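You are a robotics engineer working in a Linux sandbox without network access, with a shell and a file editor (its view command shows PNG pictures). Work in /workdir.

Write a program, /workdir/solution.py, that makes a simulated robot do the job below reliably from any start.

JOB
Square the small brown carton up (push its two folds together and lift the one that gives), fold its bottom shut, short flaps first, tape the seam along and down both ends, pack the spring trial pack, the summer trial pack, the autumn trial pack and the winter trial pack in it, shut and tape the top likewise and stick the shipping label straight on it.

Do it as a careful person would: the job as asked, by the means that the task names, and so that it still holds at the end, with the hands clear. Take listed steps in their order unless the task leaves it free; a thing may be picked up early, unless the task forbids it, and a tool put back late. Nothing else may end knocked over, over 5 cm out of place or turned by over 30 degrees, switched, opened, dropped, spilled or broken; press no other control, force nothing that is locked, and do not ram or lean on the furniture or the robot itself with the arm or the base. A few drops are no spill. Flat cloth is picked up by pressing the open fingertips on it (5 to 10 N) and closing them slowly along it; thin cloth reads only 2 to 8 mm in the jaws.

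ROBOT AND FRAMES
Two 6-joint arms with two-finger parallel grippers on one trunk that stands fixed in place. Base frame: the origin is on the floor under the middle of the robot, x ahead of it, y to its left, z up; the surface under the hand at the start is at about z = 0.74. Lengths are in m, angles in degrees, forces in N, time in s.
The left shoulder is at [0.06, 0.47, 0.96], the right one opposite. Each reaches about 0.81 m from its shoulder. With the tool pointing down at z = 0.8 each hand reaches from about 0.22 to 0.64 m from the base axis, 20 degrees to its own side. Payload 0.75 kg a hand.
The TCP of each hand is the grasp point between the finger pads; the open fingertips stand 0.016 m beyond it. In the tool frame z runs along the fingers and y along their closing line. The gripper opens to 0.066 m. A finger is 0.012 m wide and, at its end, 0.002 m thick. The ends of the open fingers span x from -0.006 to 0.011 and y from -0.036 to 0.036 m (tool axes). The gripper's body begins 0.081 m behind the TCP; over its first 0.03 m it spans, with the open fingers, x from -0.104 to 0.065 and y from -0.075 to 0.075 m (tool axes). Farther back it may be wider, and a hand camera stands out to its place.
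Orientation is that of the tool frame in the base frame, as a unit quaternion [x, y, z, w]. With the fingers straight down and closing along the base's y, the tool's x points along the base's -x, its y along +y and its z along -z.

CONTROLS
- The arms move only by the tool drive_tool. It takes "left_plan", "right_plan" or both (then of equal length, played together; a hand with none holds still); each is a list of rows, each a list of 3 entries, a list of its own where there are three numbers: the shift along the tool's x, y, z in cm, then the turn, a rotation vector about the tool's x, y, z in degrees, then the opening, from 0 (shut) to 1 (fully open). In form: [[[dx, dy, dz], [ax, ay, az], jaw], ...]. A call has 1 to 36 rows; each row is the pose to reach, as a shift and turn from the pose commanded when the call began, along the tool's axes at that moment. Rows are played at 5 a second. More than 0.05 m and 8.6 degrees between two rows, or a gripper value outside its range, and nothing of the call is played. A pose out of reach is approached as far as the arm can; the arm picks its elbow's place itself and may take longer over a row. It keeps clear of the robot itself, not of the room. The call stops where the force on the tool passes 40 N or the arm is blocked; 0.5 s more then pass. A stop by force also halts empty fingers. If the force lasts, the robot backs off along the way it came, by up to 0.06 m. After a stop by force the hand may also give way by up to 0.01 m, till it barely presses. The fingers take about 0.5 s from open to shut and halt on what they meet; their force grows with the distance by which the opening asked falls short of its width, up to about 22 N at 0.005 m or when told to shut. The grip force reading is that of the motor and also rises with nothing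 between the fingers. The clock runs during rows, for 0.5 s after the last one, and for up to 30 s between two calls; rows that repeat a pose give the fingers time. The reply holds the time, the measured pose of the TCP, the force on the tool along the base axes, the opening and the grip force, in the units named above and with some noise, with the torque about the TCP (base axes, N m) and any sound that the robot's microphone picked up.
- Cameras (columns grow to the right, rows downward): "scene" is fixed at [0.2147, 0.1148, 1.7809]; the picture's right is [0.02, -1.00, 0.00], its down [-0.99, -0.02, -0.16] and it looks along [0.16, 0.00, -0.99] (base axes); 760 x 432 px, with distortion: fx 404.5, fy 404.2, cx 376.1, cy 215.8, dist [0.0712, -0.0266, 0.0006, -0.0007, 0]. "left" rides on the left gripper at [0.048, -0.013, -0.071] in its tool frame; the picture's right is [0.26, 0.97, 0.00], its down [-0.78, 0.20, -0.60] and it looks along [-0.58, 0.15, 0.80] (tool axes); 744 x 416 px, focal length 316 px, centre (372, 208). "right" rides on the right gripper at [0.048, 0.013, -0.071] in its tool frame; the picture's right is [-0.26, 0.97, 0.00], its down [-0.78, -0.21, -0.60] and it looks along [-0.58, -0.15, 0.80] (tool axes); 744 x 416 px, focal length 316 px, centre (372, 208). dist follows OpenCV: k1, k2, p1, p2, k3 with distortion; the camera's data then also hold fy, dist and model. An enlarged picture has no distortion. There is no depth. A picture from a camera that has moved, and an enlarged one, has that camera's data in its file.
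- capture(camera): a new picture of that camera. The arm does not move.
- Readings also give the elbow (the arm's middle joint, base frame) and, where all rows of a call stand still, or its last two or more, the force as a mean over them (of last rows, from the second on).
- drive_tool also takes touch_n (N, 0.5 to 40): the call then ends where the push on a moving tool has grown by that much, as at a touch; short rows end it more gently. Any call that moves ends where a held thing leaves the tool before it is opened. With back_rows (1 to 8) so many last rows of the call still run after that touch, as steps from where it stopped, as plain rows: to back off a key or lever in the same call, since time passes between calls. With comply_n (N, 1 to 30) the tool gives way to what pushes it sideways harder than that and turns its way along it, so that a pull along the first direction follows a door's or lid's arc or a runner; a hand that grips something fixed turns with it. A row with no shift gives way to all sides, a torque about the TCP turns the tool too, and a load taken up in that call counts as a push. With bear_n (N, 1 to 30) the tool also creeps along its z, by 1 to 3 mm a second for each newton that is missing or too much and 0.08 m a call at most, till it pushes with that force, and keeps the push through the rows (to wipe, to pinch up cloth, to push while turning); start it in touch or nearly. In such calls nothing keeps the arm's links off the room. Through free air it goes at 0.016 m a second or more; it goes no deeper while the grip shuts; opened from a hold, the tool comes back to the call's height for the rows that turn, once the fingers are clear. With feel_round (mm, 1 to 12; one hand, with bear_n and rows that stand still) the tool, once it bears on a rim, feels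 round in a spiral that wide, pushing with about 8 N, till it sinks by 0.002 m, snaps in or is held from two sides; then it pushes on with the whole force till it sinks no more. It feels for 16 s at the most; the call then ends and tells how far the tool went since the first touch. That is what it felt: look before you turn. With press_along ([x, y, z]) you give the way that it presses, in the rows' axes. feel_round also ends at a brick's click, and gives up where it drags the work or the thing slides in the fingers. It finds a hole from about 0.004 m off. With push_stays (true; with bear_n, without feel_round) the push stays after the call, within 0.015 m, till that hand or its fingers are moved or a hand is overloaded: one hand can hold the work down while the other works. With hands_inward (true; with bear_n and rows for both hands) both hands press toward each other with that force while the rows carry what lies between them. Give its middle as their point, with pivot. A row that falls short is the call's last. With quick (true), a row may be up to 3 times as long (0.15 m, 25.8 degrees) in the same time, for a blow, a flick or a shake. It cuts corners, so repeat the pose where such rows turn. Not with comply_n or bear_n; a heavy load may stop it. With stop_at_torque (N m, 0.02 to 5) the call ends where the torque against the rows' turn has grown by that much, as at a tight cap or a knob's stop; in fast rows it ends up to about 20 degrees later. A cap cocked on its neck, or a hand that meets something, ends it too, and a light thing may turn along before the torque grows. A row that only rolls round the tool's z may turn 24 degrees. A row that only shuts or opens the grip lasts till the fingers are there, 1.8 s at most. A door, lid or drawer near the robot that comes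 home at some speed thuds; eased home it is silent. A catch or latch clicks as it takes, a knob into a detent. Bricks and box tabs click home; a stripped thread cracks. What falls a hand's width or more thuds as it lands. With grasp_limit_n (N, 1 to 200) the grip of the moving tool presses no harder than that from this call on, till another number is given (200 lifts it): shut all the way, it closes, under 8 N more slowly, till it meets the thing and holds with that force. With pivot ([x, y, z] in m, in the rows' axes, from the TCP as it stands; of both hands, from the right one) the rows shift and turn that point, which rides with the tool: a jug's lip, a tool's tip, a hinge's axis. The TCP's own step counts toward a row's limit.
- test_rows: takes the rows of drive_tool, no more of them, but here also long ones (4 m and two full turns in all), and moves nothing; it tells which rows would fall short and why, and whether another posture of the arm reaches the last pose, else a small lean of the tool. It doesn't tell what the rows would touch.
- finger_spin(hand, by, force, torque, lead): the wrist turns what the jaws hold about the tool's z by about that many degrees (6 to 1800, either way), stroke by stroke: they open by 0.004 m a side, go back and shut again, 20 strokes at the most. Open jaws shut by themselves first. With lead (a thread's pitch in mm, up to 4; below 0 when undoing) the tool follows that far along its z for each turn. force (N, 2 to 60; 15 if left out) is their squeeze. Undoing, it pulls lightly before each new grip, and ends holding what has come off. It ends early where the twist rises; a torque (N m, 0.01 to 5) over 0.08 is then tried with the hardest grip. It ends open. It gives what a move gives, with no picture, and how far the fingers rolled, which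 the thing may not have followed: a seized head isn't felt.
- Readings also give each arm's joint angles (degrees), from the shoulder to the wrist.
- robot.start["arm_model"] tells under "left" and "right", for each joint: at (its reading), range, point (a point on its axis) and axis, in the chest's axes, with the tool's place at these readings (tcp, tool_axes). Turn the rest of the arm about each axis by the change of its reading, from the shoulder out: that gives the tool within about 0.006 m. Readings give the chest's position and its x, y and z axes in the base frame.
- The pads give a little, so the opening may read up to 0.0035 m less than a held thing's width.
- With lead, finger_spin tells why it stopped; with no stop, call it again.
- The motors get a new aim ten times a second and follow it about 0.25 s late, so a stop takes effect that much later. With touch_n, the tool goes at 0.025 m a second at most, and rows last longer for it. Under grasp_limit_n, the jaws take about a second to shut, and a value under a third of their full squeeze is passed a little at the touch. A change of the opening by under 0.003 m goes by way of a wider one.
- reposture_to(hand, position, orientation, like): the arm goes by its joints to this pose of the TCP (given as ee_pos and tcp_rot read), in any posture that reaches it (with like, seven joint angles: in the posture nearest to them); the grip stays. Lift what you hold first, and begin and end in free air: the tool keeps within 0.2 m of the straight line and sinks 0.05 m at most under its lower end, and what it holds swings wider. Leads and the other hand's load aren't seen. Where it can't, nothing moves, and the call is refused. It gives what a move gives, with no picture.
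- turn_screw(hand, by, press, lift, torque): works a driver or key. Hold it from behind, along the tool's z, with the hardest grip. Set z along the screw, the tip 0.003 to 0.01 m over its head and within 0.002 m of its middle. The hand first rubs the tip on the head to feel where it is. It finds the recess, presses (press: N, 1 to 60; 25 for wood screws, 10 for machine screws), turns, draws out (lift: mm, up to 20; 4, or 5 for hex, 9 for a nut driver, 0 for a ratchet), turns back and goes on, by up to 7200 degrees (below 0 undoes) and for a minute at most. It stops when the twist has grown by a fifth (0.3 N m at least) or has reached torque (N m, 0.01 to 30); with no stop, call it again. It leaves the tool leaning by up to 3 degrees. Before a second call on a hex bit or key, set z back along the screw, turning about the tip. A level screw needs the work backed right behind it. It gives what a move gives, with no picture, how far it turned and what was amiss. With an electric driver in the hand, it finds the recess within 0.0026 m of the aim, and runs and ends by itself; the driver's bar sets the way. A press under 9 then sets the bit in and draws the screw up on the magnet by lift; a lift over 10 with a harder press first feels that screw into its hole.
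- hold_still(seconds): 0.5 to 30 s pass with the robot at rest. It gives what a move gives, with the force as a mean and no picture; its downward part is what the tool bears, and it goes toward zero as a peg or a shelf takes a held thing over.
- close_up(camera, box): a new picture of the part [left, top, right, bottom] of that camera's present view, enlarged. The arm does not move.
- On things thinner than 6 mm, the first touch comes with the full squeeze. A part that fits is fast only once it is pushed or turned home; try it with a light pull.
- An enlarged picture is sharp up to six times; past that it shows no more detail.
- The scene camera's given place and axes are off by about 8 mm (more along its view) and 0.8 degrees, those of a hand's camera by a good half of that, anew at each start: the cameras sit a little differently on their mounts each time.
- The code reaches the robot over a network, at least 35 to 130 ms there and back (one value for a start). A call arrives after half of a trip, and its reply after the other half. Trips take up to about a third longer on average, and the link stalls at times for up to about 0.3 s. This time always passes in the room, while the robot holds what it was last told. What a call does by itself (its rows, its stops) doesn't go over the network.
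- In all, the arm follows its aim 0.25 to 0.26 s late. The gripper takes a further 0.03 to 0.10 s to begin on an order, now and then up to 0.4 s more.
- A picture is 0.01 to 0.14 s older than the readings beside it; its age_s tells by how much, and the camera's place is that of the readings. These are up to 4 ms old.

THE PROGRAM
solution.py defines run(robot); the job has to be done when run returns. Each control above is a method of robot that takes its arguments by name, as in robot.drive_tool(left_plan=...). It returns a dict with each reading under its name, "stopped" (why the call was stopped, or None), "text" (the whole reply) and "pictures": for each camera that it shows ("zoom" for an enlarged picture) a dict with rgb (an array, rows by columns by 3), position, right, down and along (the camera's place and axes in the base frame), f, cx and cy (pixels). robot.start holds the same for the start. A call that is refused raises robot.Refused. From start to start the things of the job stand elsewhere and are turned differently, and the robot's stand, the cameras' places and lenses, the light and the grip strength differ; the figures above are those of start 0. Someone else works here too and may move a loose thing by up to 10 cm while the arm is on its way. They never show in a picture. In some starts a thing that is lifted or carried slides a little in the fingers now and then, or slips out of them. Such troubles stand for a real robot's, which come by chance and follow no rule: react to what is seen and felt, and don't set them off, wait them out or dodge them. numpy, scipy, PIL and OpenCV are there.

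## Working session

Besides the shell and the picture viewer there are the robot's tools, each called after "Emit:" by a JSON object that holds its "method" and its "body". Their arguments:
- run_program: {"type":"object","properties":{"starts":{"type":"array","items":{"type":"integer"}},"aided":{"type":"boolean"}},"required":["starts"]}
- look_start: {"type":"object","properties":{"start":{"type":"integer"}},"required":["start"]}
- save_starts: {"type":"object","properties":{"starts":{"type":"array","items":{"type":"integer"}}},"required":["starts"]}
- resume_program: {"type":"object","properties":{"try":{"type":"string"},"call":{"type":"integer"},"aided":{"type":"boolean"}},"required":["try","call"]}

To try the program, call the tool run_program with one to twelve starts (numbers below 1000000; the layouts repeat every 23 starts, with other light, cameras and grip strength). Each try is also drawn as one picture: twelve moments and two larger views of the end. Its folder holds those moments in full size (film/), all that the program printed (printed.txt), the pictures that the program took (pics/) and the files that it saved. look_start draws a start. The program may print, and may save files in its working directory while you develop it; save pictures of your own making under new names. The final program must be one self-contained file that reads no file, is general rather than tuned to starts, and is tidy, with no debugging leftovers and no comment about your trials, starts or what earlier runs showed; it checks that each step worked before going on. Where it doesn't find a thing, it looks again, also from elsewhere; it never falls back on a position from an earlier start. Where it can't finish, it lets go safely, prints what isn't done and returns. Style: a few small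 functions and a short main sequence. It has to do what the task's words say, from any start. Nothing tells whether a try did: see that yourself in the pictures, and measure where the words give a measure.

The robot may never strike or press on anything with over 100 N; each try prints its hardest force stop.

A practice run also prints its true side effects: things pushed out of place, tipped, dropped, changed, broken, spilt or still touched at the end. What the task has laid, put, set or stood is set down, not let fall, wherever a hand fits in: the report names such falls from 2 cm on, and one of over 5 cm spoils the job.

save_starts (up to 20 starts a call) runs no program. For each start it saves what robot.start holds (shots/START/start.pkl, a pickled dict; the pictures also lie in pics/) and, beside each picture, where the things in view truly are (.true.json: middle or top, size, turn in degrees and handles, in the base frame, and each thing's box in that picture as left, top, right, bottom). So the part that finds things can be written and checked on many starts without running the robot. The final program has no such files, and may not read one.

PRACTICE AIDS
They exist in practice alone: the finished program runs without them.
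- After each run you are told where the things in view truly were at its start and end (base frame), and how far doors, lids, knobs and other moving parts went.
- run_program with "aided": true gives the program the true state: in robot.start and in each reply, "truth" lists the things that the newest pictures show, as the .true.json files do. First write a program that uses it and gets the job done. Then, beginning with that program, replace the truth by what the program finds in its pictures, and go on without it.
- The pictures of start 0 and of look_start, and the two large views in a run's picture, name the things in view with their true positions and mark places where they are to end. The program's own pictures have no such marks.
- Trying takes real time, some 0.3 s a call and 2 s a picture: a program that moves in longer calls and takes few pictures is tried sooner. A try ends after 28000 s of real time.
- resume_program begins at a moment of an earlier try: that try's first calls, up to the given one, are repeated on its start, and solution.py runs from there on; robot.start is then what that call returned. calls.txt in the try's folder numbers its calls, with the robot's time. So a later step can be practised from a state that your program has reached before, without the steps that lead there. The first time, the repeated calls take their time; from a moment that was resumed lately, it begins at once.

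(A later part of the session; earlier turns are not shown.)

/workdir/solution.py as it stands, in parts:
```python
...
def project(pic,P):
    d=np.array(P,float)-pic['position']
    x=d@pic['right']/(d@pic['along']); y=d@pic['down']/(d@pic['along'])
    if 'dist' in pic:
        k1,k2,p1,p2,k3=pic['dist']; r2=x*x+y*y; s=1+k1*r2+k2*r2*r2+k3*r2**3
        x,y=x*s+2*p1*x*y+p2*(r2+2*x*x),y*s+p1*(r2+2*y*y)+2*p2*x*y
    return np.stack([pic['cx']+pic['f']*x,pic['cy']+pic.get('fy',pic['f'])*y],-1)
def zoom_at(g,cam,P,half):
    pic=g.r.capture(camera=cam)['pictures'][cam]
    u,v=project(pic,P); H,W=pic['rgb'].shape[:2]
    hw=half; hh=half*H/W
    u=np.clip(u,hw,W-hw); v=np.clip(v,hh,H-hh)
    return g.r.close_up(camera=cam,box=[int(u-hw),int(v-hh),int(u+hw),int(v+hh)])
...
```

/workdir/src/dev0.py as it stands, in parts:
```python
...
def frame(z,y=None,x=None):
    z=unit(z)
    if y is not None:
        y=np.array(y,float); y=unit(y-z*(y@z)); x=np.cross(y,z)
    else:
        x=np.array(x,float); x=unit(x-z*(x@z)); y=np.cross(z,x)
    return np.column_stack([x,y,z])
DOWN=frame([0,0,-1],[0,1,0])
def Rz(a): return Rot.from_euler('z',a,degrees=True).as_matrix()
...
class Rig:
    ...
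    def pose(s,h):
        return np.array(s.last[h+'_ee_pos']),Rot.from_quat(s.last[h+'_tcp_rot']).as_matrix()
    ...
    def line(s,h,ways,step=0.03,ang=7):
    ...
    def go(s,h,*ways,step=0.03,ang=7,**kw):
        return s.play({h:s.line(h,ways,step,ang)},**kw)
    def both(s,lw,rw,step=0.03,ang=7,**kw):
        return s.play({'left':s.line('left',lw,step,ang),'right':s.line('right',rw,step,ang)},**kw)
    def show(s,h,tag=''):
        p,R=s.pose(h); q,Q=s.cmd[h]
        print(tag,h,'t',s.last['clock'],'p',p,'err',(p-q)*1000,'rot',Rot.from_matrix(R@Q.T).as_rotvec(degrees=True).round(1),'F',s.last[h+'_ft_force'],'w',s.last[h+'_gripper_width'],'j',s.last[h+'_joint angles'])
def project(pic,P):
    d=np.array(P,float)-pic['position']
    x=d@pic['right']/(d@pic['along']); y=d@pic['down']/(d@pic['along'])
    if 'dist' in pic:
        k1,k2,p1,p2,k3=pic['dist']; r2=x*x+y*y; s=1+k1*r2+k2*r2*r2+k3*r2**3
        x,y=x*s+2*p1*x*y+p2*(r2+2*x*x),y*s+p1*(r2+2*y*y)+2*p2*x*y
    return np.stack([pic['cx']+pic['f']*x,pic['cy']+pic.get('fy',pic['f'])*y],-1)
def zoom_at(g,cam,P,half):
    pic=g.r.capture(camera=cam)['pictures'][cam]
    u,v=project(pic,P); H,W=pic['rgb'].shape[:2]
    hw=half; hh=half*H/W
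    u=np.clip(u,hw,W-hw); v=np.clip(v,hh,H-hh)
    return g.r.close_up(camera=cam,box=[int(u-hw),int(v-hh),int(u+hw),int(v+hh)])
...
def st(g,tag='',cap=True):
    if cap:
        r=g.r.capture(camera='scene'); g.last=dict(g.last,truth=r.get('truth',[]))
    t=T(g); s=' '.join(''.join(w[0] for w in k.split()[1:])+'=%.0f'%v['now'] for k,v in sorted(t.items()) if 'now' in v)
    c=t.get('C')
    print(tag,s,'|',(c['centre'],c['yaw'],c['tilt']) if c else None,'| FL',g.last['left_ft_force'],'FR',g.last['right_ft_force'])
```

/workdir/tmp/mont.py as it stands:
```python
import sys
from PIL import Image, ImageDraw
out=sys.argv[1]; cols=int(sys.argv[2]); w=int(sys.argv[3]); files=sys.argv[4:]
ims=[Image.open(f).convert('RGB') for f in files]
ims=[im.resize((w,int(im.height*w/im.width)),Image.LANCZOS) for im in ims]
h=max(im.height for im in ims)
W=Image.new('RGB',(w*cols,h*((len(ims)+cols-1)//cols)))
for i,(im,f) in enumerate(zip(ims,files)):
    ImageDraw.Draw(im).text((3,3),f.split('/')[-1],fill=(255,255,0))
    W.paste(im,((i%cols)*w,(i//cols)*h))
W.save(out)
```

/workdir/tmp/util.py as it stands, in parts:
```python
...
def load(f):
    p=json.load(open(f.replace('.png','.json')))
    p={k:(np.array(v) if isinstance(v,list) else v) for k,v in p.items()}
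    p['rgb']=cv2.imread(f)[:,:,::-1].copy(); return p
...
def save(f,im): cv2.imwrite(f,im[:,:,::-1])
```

View /workdir/tmp/a.png

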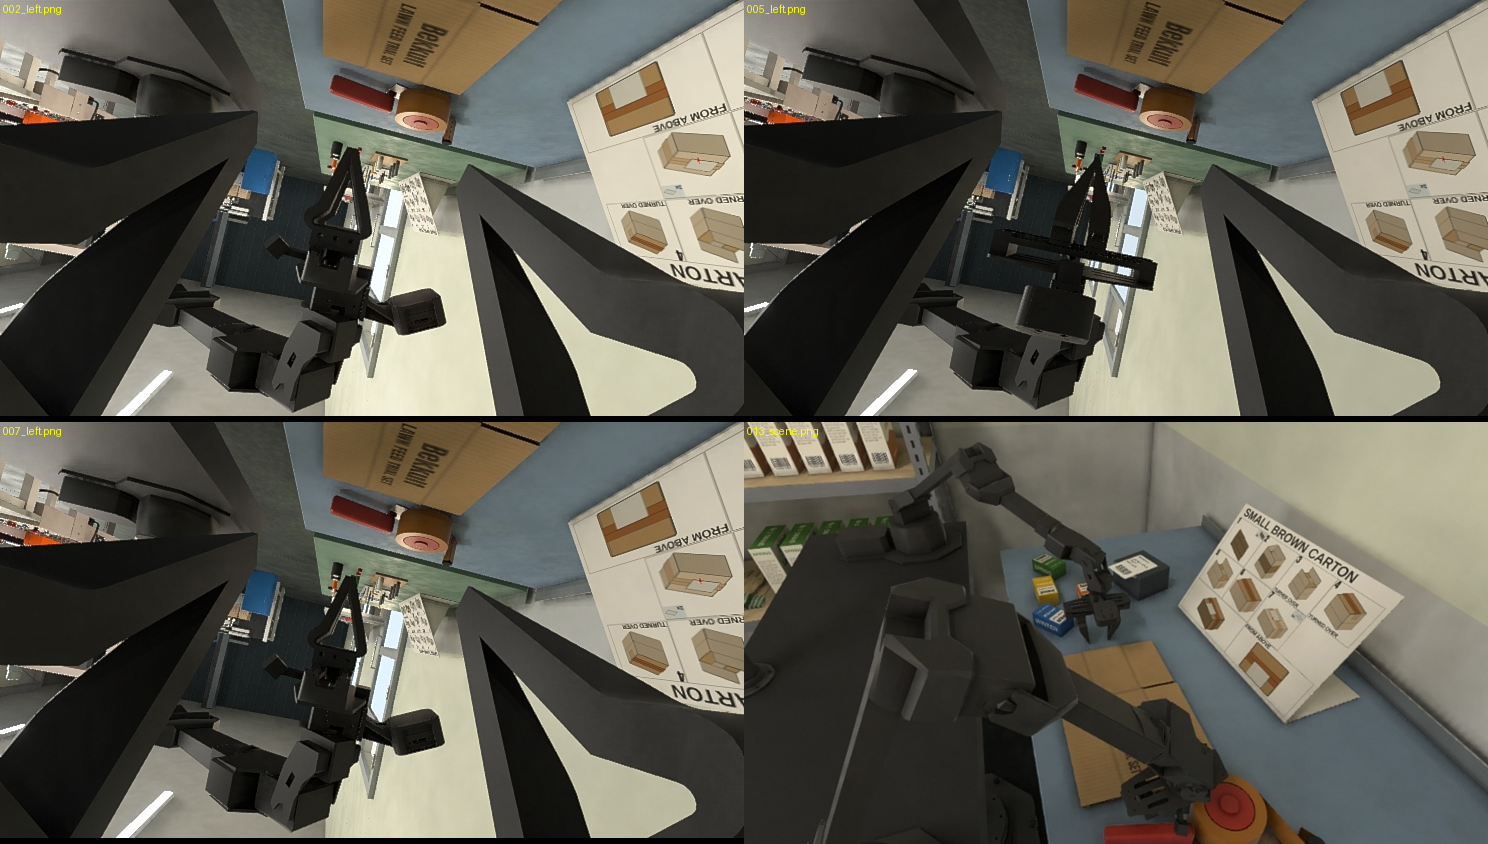

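```bash
cd /workdir; cat > tmp/e1.py <<'EOF'
def run(robot):
    g=Rig(robot)
    C=np.array([0.399,-0.045,0.74]); Q=Rz(-90)
    W=lambda u,v,z: C+Q@[u,v,z]
    look=frame([0,-1,-0.7],x=[0,0,-1])
    g.both([([0.40,0.17,1.04],look)],[([0.40,-0.15,0.96],DOWN,0.0)])
    zoom_at(g,'left',[0.42,-0.15,1.04],130); print(g.pose('right'))
    g.go('right',(None,Rz(-90)@DOWN,0.0));zoom_at(g,'left',[0.4,-0.15,1.04],130); print(g.pose('right'))
    def ori(side,tilt):
        s=1 if side=='left' else -1
        a=np.radians(tilt)
        return Q@frame([s*np.sin(a),0,-np.cos(a)],x=[s,0,0])
    def tip(side,u,z,tilt,jaw=0.7):
        R=ori(side,tilt); return (W(u,0,z)-R[:,2]*0.016,R,jaw)
    g.both([tip('left',-0.135,0.15,20)],[tip('right',0.285,0.15,20)])
    g.both([tip('left',-0.135,0.02,20)],[tip('right',0.285,0.02,20)])
    for h,u,tl in (('left',-0.135,20),('right',0.285,20)):
        g.go(h,tip(h,u,-0.02,tl),step=0.004,touch_n=4); g.show(h,'touch')
    st(g)
EOF
cat src/dev0.py tmp/e1.py > solution.py
```

```text
(no output)
```

Emit:
{"method": "run_program", "body": {"starts": [20], "aided": true}}

```text
start 20: the program ran to its end; ended at 18 s after 11 calls; force stops 0; side effects: none; picture: runs/008_start20/film.png
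truly, at the start (base frame, m): small brown carton middle [0.4, -0.045, 0.742], turned -90.0 degrees; spring trial pack middle [0.305, 0.27, 0.76], turned -88.0 degrees; small brown carton inside top [0.355, -0.045, 0.818], turned -90.0 degrees; summer trial pack middle [0.377, 0.191, 0.76], turned -106.0 degrees; autumn trial pack middle [0.43, 0.27, 0.76], turned -91.0 degrees; winter trial pack middle [0.441, 0.348, 0.76], turned 96.0 degrees; shipping label middle [0.555, 0.23, 0.815], turned -90.0 degrees; small brown carton left bottom flap middle [0.315, -0.01, 0.748], turned to 0.0 degrees (shut 90.0, open 0.0); small brown carton left wall middle [0.4, -0.01, 0.748], turned to 2.0 degrees (shut 90.0, open 0.0); small brown carton front bottom flap middle [0.311, -0.045, 0.742], turned to 0.0 degrees (shut 90.0, open 0.0); small brown carton left top flap middle [0.485, -0.01, 0.748], turned to 0.0 degrees (shut 90.0, open 0.0); small brown carton front top flap middle [0.489, -0.045, 0.742], turned to 0.0 degrees (shut 90.0, open 0.0); small brown carton back bottom flap middle [0.311, -0.195, 0.751], turned to 0.0 degrees (shut 90.0, open 0.0); small brown carton back wall middle [0.4, -0.195, 0.751], turned to 178.0 degrees (shut 90.0, open 0.0); small brown carton back top flap middle [0.489, -0.195, 0.751], turned to 0.0 degrees (shut 90.0, open 0.0); label feeder middle [0.581, 0.23, 0.777], turned -90.0 degrees
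truly, at the end (base frame, m): spring trial pack middle [0.305, 0.27, 0.76], turned -88.0 degrees; small brown carton inside top [0.355, -0.045, 0.818], turned -90.0 degrees; summer trial pack middle [0.377, 0.191, 0.76], turned -106.0 degrees; autumn trial pack middle [0.43, 0.27, 0.76], turned -91.0 degrees; winter trial pack middle [0.441, 0.348, 0.76], turned 96.0 degrees; shipping label middle [0.555, 0.23, 0.815], turned -90.0 degrees; small brown carton right wall middle [0.4, -0.23, 0.744], turned to 2.0 degrees (shut 90.0, open 0.0); small brown carton right bottom flap middle [0.315, -0.23, 0.744], turned to -0.0 degrees (shut 90.0, open 0.0); small brown carton back wall middle [0.4, -0.195, 0.751], turned to 178.0 degrees (shut 90.0, open 0.0); red tape gun middle [0.414, -0.476, 0.769], turned 10.0 degrees; small brown carton right top flap middle [0.485, -0.23, 0.744], turned to -0.0 degrees (shut 90.0, open 0.0); small brown carton back bottom flap middle [0.311, -0.195, 0.751], turned to 0.0 degrees (shut 90.0, open 0.0); small brown carton back top flap middle [0.489, -0.195, 0.751], turned to 0.0 degrees (shut 90.0, open 0.0); small brown carton left bottom flap middle [0.315, -0.01, 0.748], turned to 0.0 degrees (shut 90.0, open 0.0); small brown carton left wall middle [0.4, -0.01, 0.748], turned to 2.0 degrees (shut 90.0, open 0.0); small brown carton front bottom flap middle [0.311, -0.045, 0.742], turned to 0.0 degrees (shut 90.0, open 0.0)
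truly, parts that move: small brown carton left bottom flap turns from 90 (shut) to 0 (open) degrees: 0 at the start, 0 to 0 on the way, 0 at the end; small brown carton left wall turns from 90 (shut) to 0 (open) degrees: 2 at the start, 2 to 2 on the way, 2 at the end; small brown carton front bottom flap turns from 90 (shut) to 0 (open) degrees: 0 at the start, 0 to 0 on the way, 0 at the end; small brown carton left top flap turns from 90 (shut) to 0 (open) degrees: 0 at the start, 0 to 0 on the way, 0 at the end; small brown carton front top flap turns from 90 (shut) to 0 (open) degrees: 0 at the start, 0 to 0 on the way, 0 at the end; small brown carton back bottom flap turns from 90 (shut) to 0 (open) degrees: 0 at the start, 0 to 0 on the way, 0 at the end; small brown carton back wall turns from 90 (shut) to 0 (open) degrees: 178 at the start, 178 to 178 on the way, 178 at the end; small brown carton back top flap turns from 90 (shut) to 0 (open) degrees: 0 at the start, 0 to 0 on the way, 0 at the end
(array([ 0.401 , -0.1502,  0.9541]), array([[-0.9999,  0.006 , -0.014 ],
       [ 0.006 ,  1.    , -0.006 ],
       [ 0.014 , -0.006 , -0.9999]]))
(array([ 0.3999, -0.1507,  0.9542]), array([[-0.0028,  0.9999, -0.0099],
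       [ 1.    ,  0.0028, -0.0043],
       [-0.0042, -0.0099, -0.9999]]))
touch left t 15.2 p [0.3536 0.0927 0.9158] err [-45.4     -2.7723 180.7649] rot [ 0.8 48.2 65.4] F [0.5, 0.6, 3.0] w 0.046 j [37.8, 24.0, 0.0, 92.6, 41.1, 63.7, -175.4]
touch right t 18.0 p [ 0.3992 -0.3336  0.8173] err [ 0.2     1.8723 82.2649] rot [ 0.7 -0.1 -0.3] F [-0.7, -0.3, 1.2] w 0.0465 j [11.0, 17.3, 0.0, 121.2, 31.5, 41.7, 77.4]
 bbf=0 btf=0 bw=178 fbf=0 ftf=0 lbf=0 ltf=0 lw=2 | None | FL [0.7, -0.3, 1.8] FR [-0.7, -0.3, 1.2]
```

```bash
cd /workdir; R=$(ls -d runs/* | tail -1); cat $R/calls.txt | tr '\n' ';'; ls $R/pics/*.png; python3 - <<EOF
import sys,glob; sys.path.insert(0,'tmp')
from util import *
ims=[]
for f in sorted(glob.glob('$R/pics/*zoom.png')):
    pic=load(f); res=0.0004; w=0.26;h=0.28
    X,Z=np.meshgrid((np.arange(int(w/res))+.5)*res-w/2, h-0.04-(np.arange(int(h/res))+.5)*res)
    P=np.stack([0.40+X,-0.15+0*X,0.96+Z],-1)
    uv=project(pic,P).astype(np.float32); im=cv2.remap(pic['rgb'],uv[...,0],uv[...,1],cv2.INTER_CUBIC)
    im=(255*(im/255.)**0.5).astype(np.uint8); ov=im.copy()
    for k in range(-30,30):
        col=(255,0,0) if k%5==0 else (0,0,255)
        x=int((k*.01+w/2)/res); y=int((h-.04-k*.01)/res)
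        cv2.line(ov,(x,0),(x,2000),col,1); cv2.line(ov,(0,y),(2000,y),col,1)
        if k%5==0: cv2.putText(im,str(k),(x+2,12),0,.45,(255,0,0),1); cv2.putText(im,str(k),(2,y-2),0,.45,(255,0,0),1)
    ims.append(cv2.addWeighted(im,.75,ov,.25,0))
save('tmp/a.png',np.hstack(ims))
EOF
```

```text
1 3.7 s drive_tool;2 3.8 s capture;3 3.9 s close_up;4 7.2 s drive_tool;5 7.3 s capture;6 7.5 s close_up;7 11.2 s drive_tool;8 12.3 s drive_tool;9 15.2 s drive_tool;10 18.0 s drive_tool;11 18.1 s capture;runs/008_start20/pics/000_left.png
runs/008_start20/pics/000_right.png
runs/008_start20/pics/000_scene.png
runs/008_start20/pics/002_left.png
runs/008_start20/pics/003_zoom.png
runs/008_start20/pics/006_left.png
runs/008_start20/pics/007_zoom.png
runs/008_start20/pics/014_scene.png
```

View /workdir/tmp/a.png

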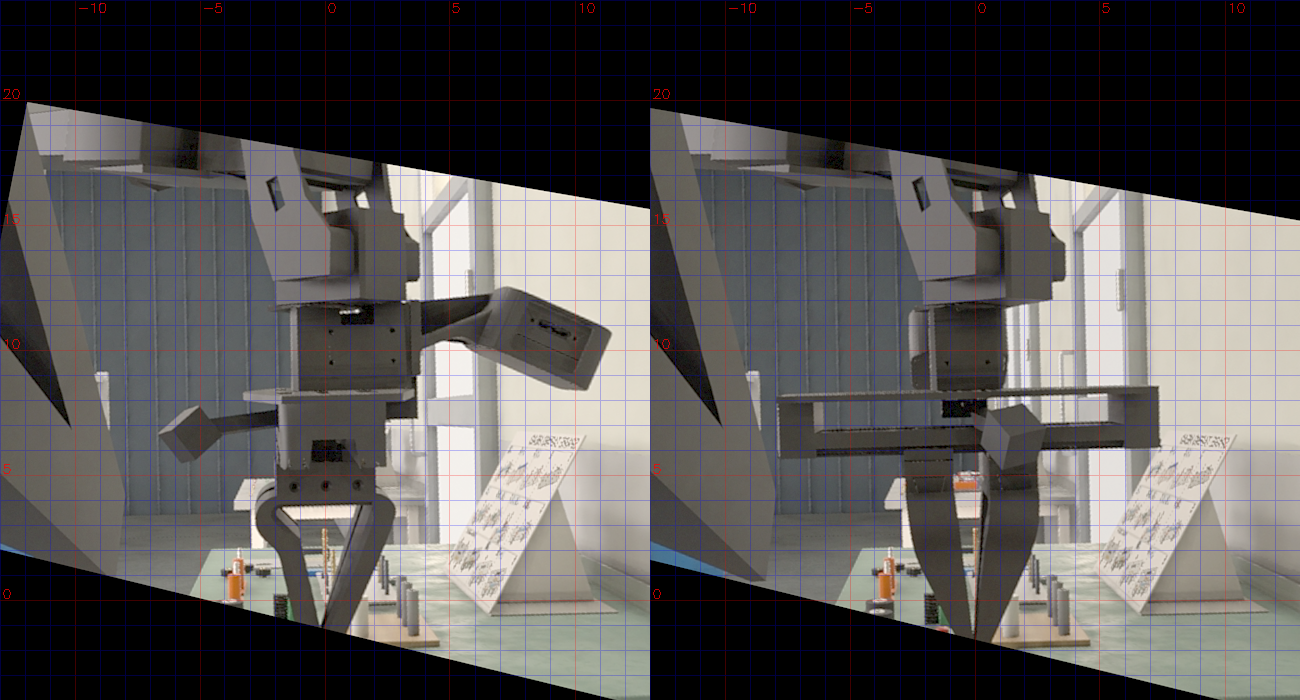

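```bash
cd /workdir; cat > src/core.py <<'EOF'
import cv2
import numpy as np
from scipy.optimize import least_squares
from scipy.spatial.transform import Rotation

SIDES = ("left", "right")
TABLE = 0.74
TIP = 0.016                      # fingertips beyond the TCP
JAW = 0.066                      # widest opening
LIMITS = np.array([[-175, 175], [-104, 70], [2, 178], [-175, 175], [-105, 126], [-175, 175]], float)
UPPER, CRANK, FORE, HAND = 0.3059, 11.23, 0.3, 0.2
X, Y, Z = np.eye(3)


class Failed(Exception):
    """A step of the job cannot be done."""


# ---------------------------------------------------------------- geometry

def unit(v):
    v = np.asarray(v, float)
    return v / np.linalg.norm(v)


def wrap(a, period=360.0):
    return (a + period / 2) % period - period / 2


def sind(a):
    return np.sin(np.radians(a))


def cosd(a):
    return np.cos(np.radians(a))


def heading(v):
    return float(np.degrees(np.arctan2(v[1], v[0])))


def shift(*p):
    T = np.eye(4)
    T[:3, 3] = p[0] if len(p) == 1 else p
    return T


def turn(axis, angle, about=(0, 0, 0)):
    T = np.eye(4)
    T[:3, :3] = cv2.Rodrigues(unit(axis) * np.radians(angle))[0]
    T[:3, 3] = np.asarray(about, float) - T[:3, :3] @ about
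    return T


def rotvec(T):
    return Rotation.from_matrix(T[:3, :3]).as_rotvec(degrees=True)


def twist(v):
    """Pose from a shift (m) and a rotation vector (degrees)."""
    T = shift(v[:3])
    T[:3, :3] = cv2.Rodrigues(np.radians(np.asarray(v[3:6], float)))[0]
    return T


def inv(T):
    return np.linalg.inv(T)


def apply(T, points):
    return np.asarray(points, float) @ T[:3, :3].T + T[:3, 3]


def tool(p, z, x=None, y=None):
    """Pose at p with its z axis along z and its x (or y) axis as near as may be to the one given."""
    z = unit(z)
    y = unit(np.cross(z, x)) if y is None else unit(np.cross(z, np.cross(y, z)))
    T = shift(p)
    T[:3, :3] = np.column_stack([np.cross(y, z), y, z])
    return T


def tip(p, z, x=None, y=None):
    """Like tool, but p is where the fingertips are."""
    return tool(p, z, x, y) @ shift(0, 0, -TIP)


# -------------------------------------------------------------- kinematics

def mirror(side):
    return 1.0 if side == "right" else -1.0


def shoulder(side):
    return np.array([0.06, -0.47 * mirror(side), 0.96])


def links(side, q):
    """Frames of the elbow, the wrist and the TCP for joint angles q."""
    s = mirror(side)
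    elbow = shift(shoulder(side)) @ turn(Z, s * q[0]) @ turn(Y, q[1]) @ shift(UPPER * sind(CRANK), 0, UPPER * cosd(CRANK))
    wrist = elbow @ turn(Y, q[2] - 90) @ shift(FORE, 0, 0) @ turn(X, s * q[3]) @ turn(Y, q[4])
    return elbow, wrist, wrist @ turn(X, s * q[5]) @ shift(HAND, 0, 0) @ turn(Y, 90)


def joints(side, T, near):
    """Joint angles for the pose T that continue from the angles near; None if it is too far away."""
    s = mirror(side)
    w = T[:3, 3] - HAND * T[:3, 2] - shoulder(side)
    d = np.linalg.norm(w)
    if not 0.05 < d < UPPER + FORE - 0.002:
        return None
    yaw = heading(w)
    lean = heading([w[2], np.hypot(w[0], w[1])]) - np.degrees(np.arccos((UPPER**2 + d * d - FORE**2) / (2 * UPPER * d)))
    pitch = lean + 90 - np.degrees(np.arccos((UPPER**2 + FORE**2 - d * d) / (2 * UPPER * FORE)))
    M = turn(Y, -pitch) @ turn(Z, -yaw) @ T @ turn(Y, -90)
    a, b, c = heading([-M[2, 0], M[1, 0]]), np.degrees(np.arccos(np.clip(M[0, 0], -1, 1))), heading([M[0, 2], M[0, 1]])
    options = [np.array([s * yaw, lean - CRANK, pitch + 90 - lean + CRANK,
                         near[3] + wrap(s * a + k - near[3]), -b if k else b, near[5] + wrap(s * c + k - near[5])])
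               for k in (0, 180)]
    return min(options, key=lambda q: np.abs(q - near).sum())


def margin(q):
    """Degrees to the nearest joint limit."""
    return -99.0 if q is None else float(min((q - LIMITS[:, 0]).min(), (LIMITS[:, 1] - q).min()))


def between(A, B, step, angle, extra=0.0, count=None):
    """Poses from A (left out) to B: a straight line, the fingers swinging the shortest way while they roll."""
    axis = np.cross(A[:3, 2], B[:3, 2])
    swing = heading([A[:3, 2] @ B[:3, 2], np.linalg.norm(axis)])
    axis = axis if swing > 1e-6 else X
    roll = heading((turn(axis, swing) @ A)[:3, :3].T @ B[:3, 0]) + extra
    n = count or int(max(1, np.ceil(np.linalg.norm(B[:3, 3] - A[:3, 3]) / step), np.ceil(np.hypot(swing, roll) / angle)))
    poses = []
    for t in np.arange(1, n + 1) / n:
        T = turn(axis, swing * t) @ A @ turn(Z, roll * t)
        T[:3, 3] = A[:3, 3] + t * (B[:3, 3] - A[:3, 3])
        poses.append(T)
    return poses


def follow(side, poses, q):
    """The least margin to the joint limits along the poses, and the joint angles at their end."""
    worst = 99.0
    for T in poses:
        p = joints(side, T, q)
        worst = min(worst, margin(p))
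        q = q if p is None else p
    return worst, q
EOF
cat > src/rig.py <<'EOF'


# ------------------------------------------------------------------ motion

class Rig:
    """The robot, moved by poses in the base frame."""

    def __init__(self, robot):
        self.robot = robot
        self.last = robot.start
        self.aim = {s: self.pose(s) for s in SIDES}
        self.jaw = {s: float(np.clip(round(self.width(s) / JAW, 1), 0, 1)) for s in SIDES}

    def pose(self, side):
        T = shift(self.last[side + "_ee_pos"])
        T[:3, :3] = Rotation.from_quat(self.last[side + "_tcp_rot"]).as_matrix()
        return T

    def angles(self, side):
        return np.delete(np.array(self.last[side + "_joint angles"], float), 2)

    def width(self, side):
        return self.last[side + "_gripper_width"]

    def force(self, side):
        return np.array(self.last[side + "_ft_force"])

    def legs(self, side, ways, step, angle):
        """Rows (pose, opening) for each of the ways; a way is a pose, an opening, both, or None to wait."""
        A, jaw, q, legs = self.aim[side], self.jaw[side], self.angles(side), []
        for way in ways:
            B, jaw = way if isinstance(way, tuple) else (A, jaw) if way is None else (A, way) if np.isscalar(way) else (way, jaw)
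            tries = []
            for extra in (0, 360, -360):
                poses = between(A, B, step, angle, extra)
                tries.append((*follow(side, poses, q), extra, len(poses)))
                if abs(tries[-1][1][5]) < 178:
                    break
            worst, q, extra, n = max(tries, key=lambda t: t[0])
            if worst < 0:
                self.warn(side, worst, B, q)
            legs.append((A, B, extra, n, jaw))
            A = B
        return legs

    def warn(self, *a):
        pass

    def move(self, left=None, right=None, step=0.03, angle=7.0, **options):
        """Take one or both hands through their ways, in step with each other. Returns False if stopped early."""
        plans = {s: w if isinstance(w, list) else [w] for s, w in zip(SIDES, (left, right)) if w is not None}
        count = max(len(w) for w in plans.values())
        legs = {s: self.legs(s, w + [None] * (count - len(w)), step, angle) for s, w in plans.items()}
        rows = {s: [] for s in plans}
        for k in range(count):
            n = max(legs[s][k][3] for s in plans)
            for s in plans:
                A, B, extra, _, jaw = legs[s][k]
                rows[s] += [(T, jaw) for T in between(A, B, step, angle, extra, n)]
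        total = len(next(iter(rows.values())))
        size = int(np.ceil(total / np.ceil(total / 36)))
        return all(self.play({s: r[k:k + size] for s, r in rows.items()}, options) for k in range(0, total, size))

    def go(self, side, *ways, **options):
        return self.move(**{side: list(ways)}, **options)

    def play(self, rows, options):
        plans = {}
        for s, r in rows.items():
            steps = [(inv(self.aim[s]) @ T, jaw) for T, jaw in r]
            plans[s + "_plan"] = [[(100 * D[:3, 3]).tolist(), rotvec(D).tolist(), float(jaw)] for D, jaw in steps]
        self.last = self.robot.drive_tool(**plans, **options)
        stopped = self.last["stopped"]
        for s, r in rows.items():
            self.aim[s], self.jaw[s] = self.reached(s, r) if stopped else r[-1]
        return not stopped

    def reached(self, side, rows):
        """The point of the rows' path nearest to where the tool stopped."""
        now, A, near = self.pose(side), self.aim[side], []
        for B, jaw in rows:
            near += [(T, jaw) for T in [A] + between(A, B, 0.001, 0.5)]
            A = B
        return min(near, key=lambda r: np.linalg.norm(r[0][:3, 3] - now[:3, 3]) + 0.002 * np.linalg.norm(rotvec(inv(r[0]) @ now)))

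    def look(self, camera):
        return self.robot.capture(camera=camera)["pictures"][camera]
EOF
cat > src/dev.py <<'EOF'


# ================= development only
import pickle, time, os, sys, json
np.set_printoptions(precision=4, suppress=True, linewidth=200)
LOG=open('log.txt','a') if os.path.basename(os.path.dirname(os.getcwd()))=='runs' else sys.stdout
def log(*a):
    print(*a,file=LOG); LOG.flush()
class Spy:
    def __init__(s,robot):
        s.r=robot; s.start=robot.start; s.Refused=robot.Refused; s.n=0; s.truth={}; s.note(robot.start); s.hist=[]
    def note(s,r):
        if 'truth' in r:
            s.now={t['name'].replace('small brown carton','C').strip():t for t in r['truth']}
            s.truth.update(s.now)
    def __getattr__(s,name):
        f=getattr(s.r,name)
        def call(**kw):
            r=f(**kw); s.n+=1; s.note(r)
            s.hist.append((s.n,name,kw,{k:v for k,v in r.items() if k!='pictures'}))
            lines=[l for l in r['text'].split('\n') if not l.startswith(('clock','left_','right_','chest','left j','right j')) and 'times; it has' not in l]
            if r.get('stopped') or (lines and name not in('capture','close_up')): log('  #%d %s:'%(s.n,name),str(r.get('stopped') or '')[:90],'|',' / '.join(l[:200] for l in lines if l not in str(r.get('stopped')) and str(r.get('stopped')) not in l))
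            return r
        return call
Rig.warn=lambda s,side,worst,B,q: log('  LIMIT',side,round(worst,1),B[:3,3],q.round(0))
def show(g,h,tag=''):
    P=g.pose(h); A=g.aim[h]
    log(tag,h[0],'#%d t%.0f'%(g.robot.n,g.last['clock']),'p',P[:3,3],'e',((P-A)[:3,3]*1000).round(0),rotvec(P@inv(A)).round(1),'F',g.force(h),'M',g.last[h+'_moment'],'w',g.width(h),'q',g.angles(h).round(0))
def st(g,tag='',cap=False):
    if cap: g.look('scene')
    t=g.robot.now
    s=' '.join(''.join(w[0] for w in k.split()[1:])+'=%.0f'%v['now'] for k,v in sorted(t.items()) if 'now' in v)
    c=t.get('C')
    log(tag,'#%d'%g.robot.n,s,'|',(c['centre'],c['yaw'],c['tilt']) if c else None,'| F',g.force('left'),g.force('right'))
def project(pic,P):
    d=np.array(P,float)-pic['position']
    x=d@pic['right']/(d@pic['along']); y=d@pic['down']/(d@pic['along'])
    if 'dist' in pic:
        k1,k2,p1,p2,k3=pic['dist']; r2=x*x+y*y; s=1+k1*r2+k2*r2*r2+k3*r2**3
        x,y=x*s+2*p1*x*y+p2*(r2+2*x*x),y*s+p1*(r2+2*y*y)+2*p2*x*y
    return np.stack([pic['cx']+pic['f']*x,pic['cy']+pic.get('fy',pic['f'])*y],-1)
def peek(g,P,half=130,cam='scene'):
    pic=g.scene0 if cam=='scene' else g.look(cam)
    u,v=project(pic,P); H,W=pic['rgb'].shape[:2]
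    hw=half*(pic['f']/450 if cam=='scene' else 1); hh=hw*H/W
    u=np.clip(u,hw,W-hw); v=np.clip(v,hh,H-hh)
    return g.robot.close_up(camera=cam,box=[int(u-hw),int(v-hh),int(u+hw),int(v+hh)])
def checkpoint(g,name,**extra):
    d={k:v for k,v in g.__dict__.items() if k not in('robot',)}
    pickle.dump((d,extra,g.robot.n,g.robot.truth),open('ck_%s.pkl'%name,'wb')); log('CHECKPOINT',name,'call',g.robot.n,'t',g.last['clock'])
def begin(robot,ck=None):
    spy=Spy(robot)
    if ck is None:
        g=Rig(spy); g.scene0=robot.start['pictures']['scene']; return g,{}
    d,extra,n,truth=pickle.load(open(ck,'rb')); g=Rig.__new__(Rig); g.__dict__.update(d); g.robot=spy; spy.n=n; spy.truth={**truth,**spy.truth}
    return g,extra
EOF
cat > b.sh <<'EOF'
#!/bin/bash
# build solution.py for an experiment
cd /workdir; cat src/core.py src/rig.py src/dev.py "$@" > solution.py; python3 -m py_compile solution.py && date
EOF
cat > l.sh <<'EOF'
#!/bin/bash
# log and montage of the last run:  l.sh [pattern] [cols] [width]
cd /workdir; R=$(ls -d runs/* | sort -V | tail -1); echo $R; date; cat $R/log.txt | cut -c1-260 | tail -${N:-60}
F=$(ls $R/pics/*${1:-zoom}*.png 2>/dev/null | grep -v /000_ | tail -${M:-12}); [ -n "$F" ] && python3 tmp/mont.py tmp/a.png ${2:-3} ${3:-500} $F; true
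EOF
chmod +x b.sh l.sh
python3 - <<'EOF'
import sys,pickle; sys.path.insert(0,'/workdir/src')
from core import *
for s in (0,1,2):
    d=pickle.load(open(f'/workdir/shots/{s}/start.pkl','rb'))
    for h in SIDES:
        q=np.delete(np.array(d[h+'_joint angles']),2); T=links(h,q)[2]
        R=Rotation.from_quat(d[h+'_tcp_rot']).as_matrix()
        print(h,(T[:3,3]-d[h+'_ee_pos']).round(4),Rotation.from_matrix(T[:3,:3].T@R).as_rotvec(degrees=True).round(2),(joints(h,T,q)-q).round(3))
q=np.array([10,20,100,40,-50,100.]);
for h in SIDES: print(joints(h,links(h,q)[2],q+10))
EOF
cat > tmp/e1.py <<'EOF'
def run(robot):
    g,_=begin(robot)
    C=shift(0.4,-0.045,0.74)@turn(Z,-90)
    def P(side,u,z,tilt):
        s=1 if side=='left' else -1
        return C@tip([u,0,z],[s*sind(tilt),0,-cosd(tilt)],x=[-s,0,0])
    g.move((P('left',-0.135,0.15,20),0.7),(P('right',0.285,0.15,20),0.7))
    g.move(P('left',-0.135,0.02,20),P('right',0.285,0.02,20))
    z0={}
    for h,u in (('left',-0.135),('right',0.285)):
        g.go(h,P(h,u,-0.02,20),step=0.004,touch_n=6); show(g,h,'touch')
        z0[h]=apply(g.pose(h),[0,0,TIP])[2]-0.74
    log(z0)
    checkpoint(g,'a')
    zl=z0['left']+0.001; zr=z0['right']+0.001
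    g.move(P('left',-0.118,zl,20),P('right',0.275,zr,20),step=0.005); st(g,cap=True)
    for u in (0.268,0.263,0.258,0.253,0.248):
        g.move(None,P('right',u,zr,20),step=0.005); st(g,u); show(g,'left'); show(g,'right')
    peek(g,[0.4,-0.1,0.78],200)
    for a in (15,30,45):
        g.move(None,P('right',0.11+0.15*cosd(a)-0.003,0.15*sind(a)-0.015,20),step=0.01); st(g,a); show(g,'left'); show(g,'right')
        peek(g,[0.4,-0.1,0.78],200)
EOF
./b.sh tmp/e1.py
```

```text
left [ 0.0001  0.     -0.0004] [ 0.06 -0.   -0.1 ] [-0.  0.  0.  0.  0.  0.]
right [-0.0003 -0.0001  0.    ] [-0.08 -0.08 -0.06] [ 0.  0.  0.  0. -0.  0.]
left [-0.0001 -0.0002 -0.0003] [ 0.   -0.09 -0.09] [ 0.  0.  0.  0. -0.  0.]
right [-0.0005  0.0003 -0.0001] [ 0.03 -0.12  0.06] [ 0.  0. -0.  0.  0.  0.]
left [0.0002 0.0001 0.0004] [ 0.02  0.03 -0.11] [ 0.  0.  0.  0. -0.  0.]
right [-0.      0.0001 -0.0006] [-0.03 -0.11 -0.02] [ 0.  0.  0.  0. -0.  0.]
[ 10.  20. 100.  40. -50. 100.]
[ 10.  20. 100.  40. -50. 100.]
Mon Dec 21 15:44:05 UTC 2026
```

Emit:
{"method": "run_program", "body": {"starts": [20], "aided": true}}

```text
start 20: the program ran to its end; ended at 21 s after 18 calls; force stops 0; side effects: trial carton left is still touched; picture: runs/009_start20/film.png
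truly, at the start (base frame, m): small brown carton middle [0.4, -0.045, 0.742], turned -90.0 degrees; spring trial pack middle [0.305, 0.27, 0.76], turned -88.0 degrees; small brown carton inside top [0.355, -0.045, 0.818], turned -90.0 degrees; summer trial pack middle [0.377, 0.191, 0.76], turned -106.0 degrees; autumn trial pack middle [0.43, 0.27, 0.76], turned -91.0 degrees; winter trial pack middle [0.441, 0.348, 0.76], turned 96.0 degrees; shipping label middle [0.555, 0.23, 0.815], turned -90.0 degrees; small brown carton left bottom flap middle [0.315, -0.01, 0.748], turned to 0.0 degrees (shut 90.0, open 0.0); small brown carton left wall middle [0.4, -0.01, 0.748], turned to 2.0 degrees (shut 90.0, open 0.0); small brown carton front bottom flap middle [0.311, -0.045, 0.742], turned to 0.0 degrees (shut 90.0, open 0.0); small brown carton left top flap middle [0.485, -0.01, 0.748], turned to 0.0 degrees (shut 90.0, open 0.0); small brown carton front top flap middle [0.489, -0.045, 0.742], turned to 0.0 degrees (shut 90.0, open 0.0); small brown carton back bottom flap middle [0.311, -0.195, 0.751], turned to 0.0 degrees (shut 90.0, open 0.0); small brown carton back wall middle [0.4, -0.195, 0.751], turned to 178.0 degrees (shut 90.0, open 0.0); small brown carton back top flap middle [0.489, -0.195, 0.751], turned to 0.0 degrees (shut 90.0, open 0.0); label feeder middle [0.581, 0.23, 0.777], turned -90.0 degrees
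truly, at the end (base frame, m): small brown carton middle [0.399, -0.034, 0.742], turned -90.0 degrees; spring trial pack middle [0.305, 0.27, 0.76], turned -88.0 degrees; small brown carton inside top [0.354, -0.034, 0.818], turned -90.0 degrees; summer trial pack middle [0.377, 0.191, 0.76], turned -106.0 degrees; autumn trial pack middle [0.43, 0.27, 0.76], turned -91.0 degrees; winter trial pack middle [0.441, 0.348, 0.76], turned 96.0 degrees; shipping label middle [0.555, 0.23, 0.815], turned -90.0 degrees; small brown carton left wall middle [0.398, 0.001, 0.748], turned to 2.0 degrees (shut 90.0, open 0.0); small brown carton left top flap middle [0.483, 0.002, 0.748], turned to 0.0 degrees (shut 90.0, open 0.0); small brown carton back wall middle [0.4, -0.184, 0.751], turned to 178.0 degrees (shut 90.0, open 0.0); small brown carton left bottom flap middle [0.313, 0.001, 0.748], turned to 0.0 degrees (shut 90.0, open 0.0); small brown carton right top flap middle [0.485, -0.218, 0.744], turned to -0.1 degrees (shut 90.0, open 0.0); small brown carton front top flap middle [0.487, -0.033, 0.742], turned to 0.0 degrees (shut 90.0, open 0.0); small brown carton back bottom flap middle [0.311, -0.184, 0.751], turned to 0.1 degrees (shut 90.0, open 0.0); small brown carton back top flap middle [0.488, -0.183, 0.751], turned to 0.1 degrees (shut 90.0, open 0.0); small brown carton front bottom flap middle [0.31, -0.034, 0.742], turned to 0.1 degrees (shut 90.0, open 0.0)
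truly, parts that move: small brown carton left bottom flap turns from 90 (shut) to 0 (open) degrees: 0 at the start, 0 to 0 on the way, 0 at the end; small brown carton left wall turns from 90 (shut) to 0 (open) degrees: 2 at the start, 2 to 2 on the way, 2 at the end; small brown carton front bottom flap turns from 90 (shut) to 0 (open) degrees: 0 at the start, 0 to 0.1 on the way, 0.1 at the end; small brown carton left top flap turns from 90 (shut) to 0 (open) degrees: 0 at the start, 0 to 0 on the way, 0 at the end; small brown carton front top flap turns from 90 (shut) to 0 (open) degrees: 0 at the start, 0 to 0 on the way, 0 at the end; small brown carton back bottom flap turns from 90 (shut) to 0 (open) degrees: 0 at the start, 0 to 0.1 on the way, 0.1 at the end; small brown carton back wall turns from 90 (shut) to 0 (open) degrees: 178 at the start, 178 to 178 on the way, 178 at the end; small brown carton back top flap turns from 90 (shut) to 0 (open) degrees: 0 at the start, 0 to 0.1 on the way, 0.1 at the end
```

```bash
cd /workdir; ./l.sh zoom 2 700
```

```text
runs/009_start20
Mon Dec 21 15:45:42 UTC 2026
  #3 drive_tool: stopped in row 8 (left hand): the force on the tool changed by as much as was asked; the c | 
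touch l #3 t8 p [0.4023 0.0948 0.7576] e [ 2. -1. -0.] [ 0.1 -0.3  0.1] F [-1.   1.3  2.5] M [-0.03, -0.19, 0.1] w 0.0457 q [ 42.  40.  93.  25.  36. -67.]
  #4 drive_tool: stopped in row 8 (right hand): the force on the tool changed by as much as was asked; the  | 
touch r #4 t10 p [ 0.3999 -0.3327  0.7603] e [-0.  3. -0.] [ 1.1 -0.6 -0. ] F [-1.7 -0.2  5. ] M [-0.01, -0.24, -0.12] w 0.0456 q [  11.   26.  122.   40.   33. -113.]
{'left': np.float64(0.0025528310471689686), 'right': np.float64(0.005373000561435193)}
CHECKPOINT a call 4 t 9.9
 #6 bbf=0 btf=0 bw=178 fbf=0 ftf=0 lbf=0 ltf=0 lw=2 | ([0.4, -0.045, 0.742], -90.0, 0) | F [-3.5  3.6  1.8] [-4.3 -6.4  6.7]
0.268 #7 bbf=0 btf=0 bw=178 fbf=0 ftf=0 lbf=0 ltf=0 lw=2 | ([0.4, -0.043, 0.742], -90.0, 0) | F [-3.8  3.8  1. ] [-1.1 -1.   1.3]
 l #7 t13 p [0.4025 0.0789 0.7617] e [3. 0. 3.] [ 0.3 -0.5 -0.2] F [-3.8  3.8  1. ] M [-0.08, -0.06, 0.06] w 0.0461 q [ 44.  41.  89.  23.  37. -64.]
 r #7 t13 p [ 0.3978 -0.3167  0.7619] e [-2.  2.  0.] [ 0.9 -0.2  0.1] F [-1.1 -1.   1.3] M [0.04, 0.11, 0.09] w 0.0459 q [  14.   26.  121.   39.   33. -110.]
0.263 #8 bbf=0 btf=0 bw=178 fbf=0 ftf=0 lbf=0 ltf=0 lw=2 | ([0.399, -0.04, 0.742], -89.0, 0) | F [-3.7  2.9  0.7] [-1.9 -1.5  1.5]
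 l #8 t14 p [0.4025 0.0787 0.7617] e [3. 0. 3.] [ 0.3 -0.5 -0.2] F [-3.7  2.9  0.7] M [-0.08, -0.11, 0.03] w 0.0461 q [ 44.  41.  89.  23.  37. -64.]
 r #8 t14 p [ 0.3988 -0.313   0.7625] e [-1.  0.  1.] [ 0.9 -0.3 -0.3] F [-1.9 -1.5  1.5] M [0.01, 0.08, 0.01] w 0.0459 q [  14.   26.  121.   39.   33. -109.]
0.258 #9 bbf=0 btf=0 bw=178 fbf=0 ftf=0 lbf=0 ltf=0 lw=2 | ([0.398, -0.036, 0.742], -89.0, 0) | F [-2.4  2.6  1.9] [-3.1 -1.8  1.9]
 l #9 t15 p [0.4026 0.0786 0.7617] e [3. 0. 3.] [ 0.3 -0.5 -0.2] F [-2.4  2.6  1.9] M [-0.08, -0.1, 0.06] w 0.0461 q [ 44.  41.  89.  23.  37. -64.]
 r #9 t15 p [ 0.3992 -0.3091  0.7628] e [-1. -1.  1.] [ 0.9 -0.4 -0.5] F [-3.1 -1.8  1.9] M [-0.01, 0.07, 0.04] w 0.0459 q [  15.   26.  121.   39.   33. -108.]
0.253 #10 bbf=0 btf=0 bw=178 fbf=0 ftf=0 lbf=0 ltf=0 lw=2 | ([0.398, -0.035, 0.742], -89.0, 0) | F [-3.   3.7  2.5] [-2.7 -3.6  2.4]
 l #10 t16 p [0.4034 0.0797 0.7615] e [3. 1. 3.] [ 0.3 -0.5  0.1] F [-3.   3.7  2.5] M [-0.06, -0.16, 0.16] w 0.0461 q [ 43.  42.  89.  23.  37. -64.]
 r #10 t16 p [ 0.4004 -0.3074  0.7627] e [ 0. -4.  1.] [ 0.8 -0.4 -1.1] F [-2.7 -3.6  2.4] M [0.01, 0.13, -0.03] w 0.0459 q [  15.   27.  121.   39.   32. -107.]
0.248 #11 bbf=0 btf=0 bw=178 fbf=0 ftf=0 lbf=0 ltf=0 lw=2 | ([0.399, -0.034, 0.742], -89.0, 0) | F [-2.5  4.9  3.8] [-3.3 -6.   1.7]
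 l #11 t17 p [0.4043 0.0804 0.7615] e [4. 2. 3.] [ 0.5 -0.5  0.1] F [-2.5  4.9  3.8] M [-0.05, -0.06, 0.0] w 0.0458 q [ 43.  42.  89.  23.  38. -64.]
 r #11 t17 p [ 0.4019 -0.3064  0.7623] e [ 2. -8.  1.] [ 0.7 -0.4 -1.3] F [-3.3 -6.   1.7] M [0.03, 0.11, 0.06] w 0.0459 q [  15.   27.  120.   39.   32. -106.]
15 #13 bbf=0 btf=0 bw=178 fbf=0 ftf=0 lbf=0 ltf=0 lw=2 | ([0.399, -0.034, 0.745], -89.0, 2) | F [-2.7  4.6  3.4] [ 3.1 -1.3 -4.4]
 l #13 t18 p [0.4045 0.0806 0.7615] e [5. 2. 3.] [ 0.5 -0.5  0.1] F [-2.7  4.6  3.4] M [-0.05, -0.09, 0.09] w 0.0458 q [ 43.  42.  89.  23.  38. -64.]
 r #13 t18 p [ 0.3996 -0.3052  0.7718] e [-0. -3. -7.] [ 0.4  0.3 -1.1] F [ 3.1 -1.3 -4.4] M [-0.06, -0.05, -0.09] w 0.0459 q [  16.   25.  120.   37.   34. -104.]
30 #15 bbf=0 btf=0 bw=178 fbf=0 ftf=-0 lbf=0 ltf=0 lw=2 | ([0.398, -0.034, 0.742], -90.0, 0) | F [-2.4  2.2  2.5] [ 0.7  0.7 -3.5]
 l #15 t20 p [0.4045 0.0806 0.7616] e [5. 2. 3.] [ 0.4 -0.4 -0.1] F [-2.4  2.2  2.5] M [-0.02, -0.01, -0.01] w 0.046 q [ 43.  42.  89.  23.  38. -64.]
 r #15 t20 p [ 0.3953 -0.2863  0.8088] e [-5.  1. -6.] [ 0.4  0.5 -0.2] F [ 0.7  0.7 -3.5] M [0.01, -0.11, -0.06] w 0.0459 q [ 19.  20. 119.  32.  39. -96.]
45 #17 bbf=0 btf=0 bw=178 fbf=0 ftf=0 lbf=0 ltf=0 lw=2 | ([0.399, -0.034, 0.742], -90.0, 0) | F [-1.7  3.7  1.9] [ 0.4  0.  -2.4]
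 l #17 t21 p [0.4045 0.0804 0.7616] e [5. 2. 3.] [ 0.4 -0.4 -0.1] F [-1.7  3.7  1.9] M [0.04, 0.0, -0.03] w 0.046 q [ 43.  42.  89.  23.  38. -64.]
 r #17 t21 p [ 0.3963 -0.265   0.8385] e [-4. -1. -8.] [ 0.4  0.6 -0.4] F [ 0.4  0.  -2.4] M [0.04, -0.09, -0.06] w 0.0459 q [ 22.  17. 116.  28.  43. -88.]
```

View /workdir/tmp/a.png

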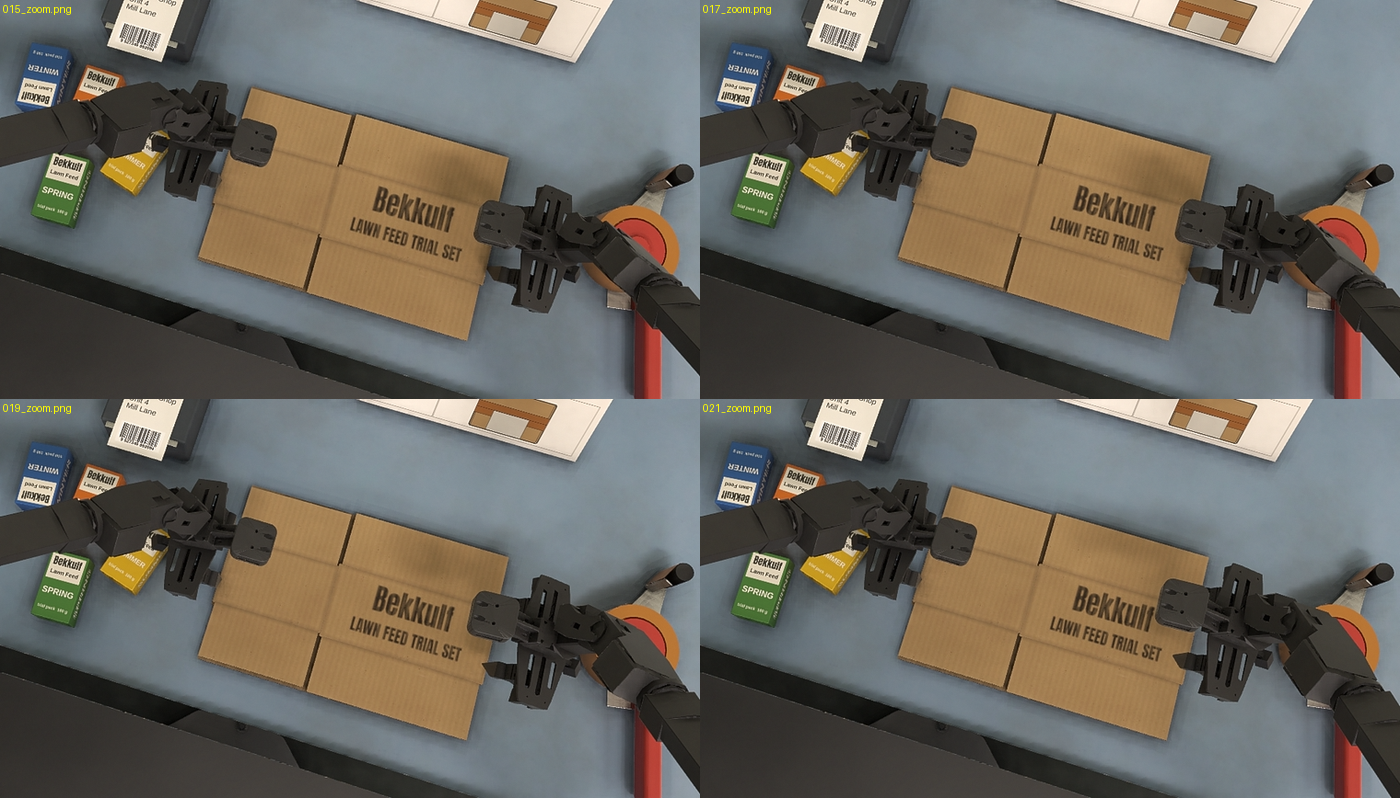

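```bash
cd /workdir; cat > tmp/e1.py <<'EOF'
def run(robot):
    g,_=begin(robot,'/workdir/runs/009_start20/ck_a.pkl')
    C=shift(0.4,-0.045,0.74)@turn(Z,-90)
    def P(side,u,z,tilt):
        s=1 if side=='left' else -1
        return C@tip([u,0,z],[s*sind(tilt),0,-cosd(tilt)],x=[-s,0,0])
    zl=0.002; zr=0.004
    g.move(P('left',-0.118,zl,20),P('right',0.268,zr,20),step=0.005); st(g,cap=True)
    for k,(d,dz) in enumerate(((0.01,0),(0.017,0.003),(0.024,0.006),(0.031,0.01),(0.038,0.015),(0.045,0.025),(0.05,0.04),(0.055,0.06))):
        g.move(P('left',-0.118+min(d,0.03),zl,20),P('right',0.268-d,zr+dz,20),step=0.005); st(g,d); show(g,'left'); show(g,'right')
        if k%2: peek(g,[0.4,-0.1,0.78],200)
EOF
./b.sh tmp/e1.py
```

```text
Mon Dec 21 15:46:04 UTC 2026
```

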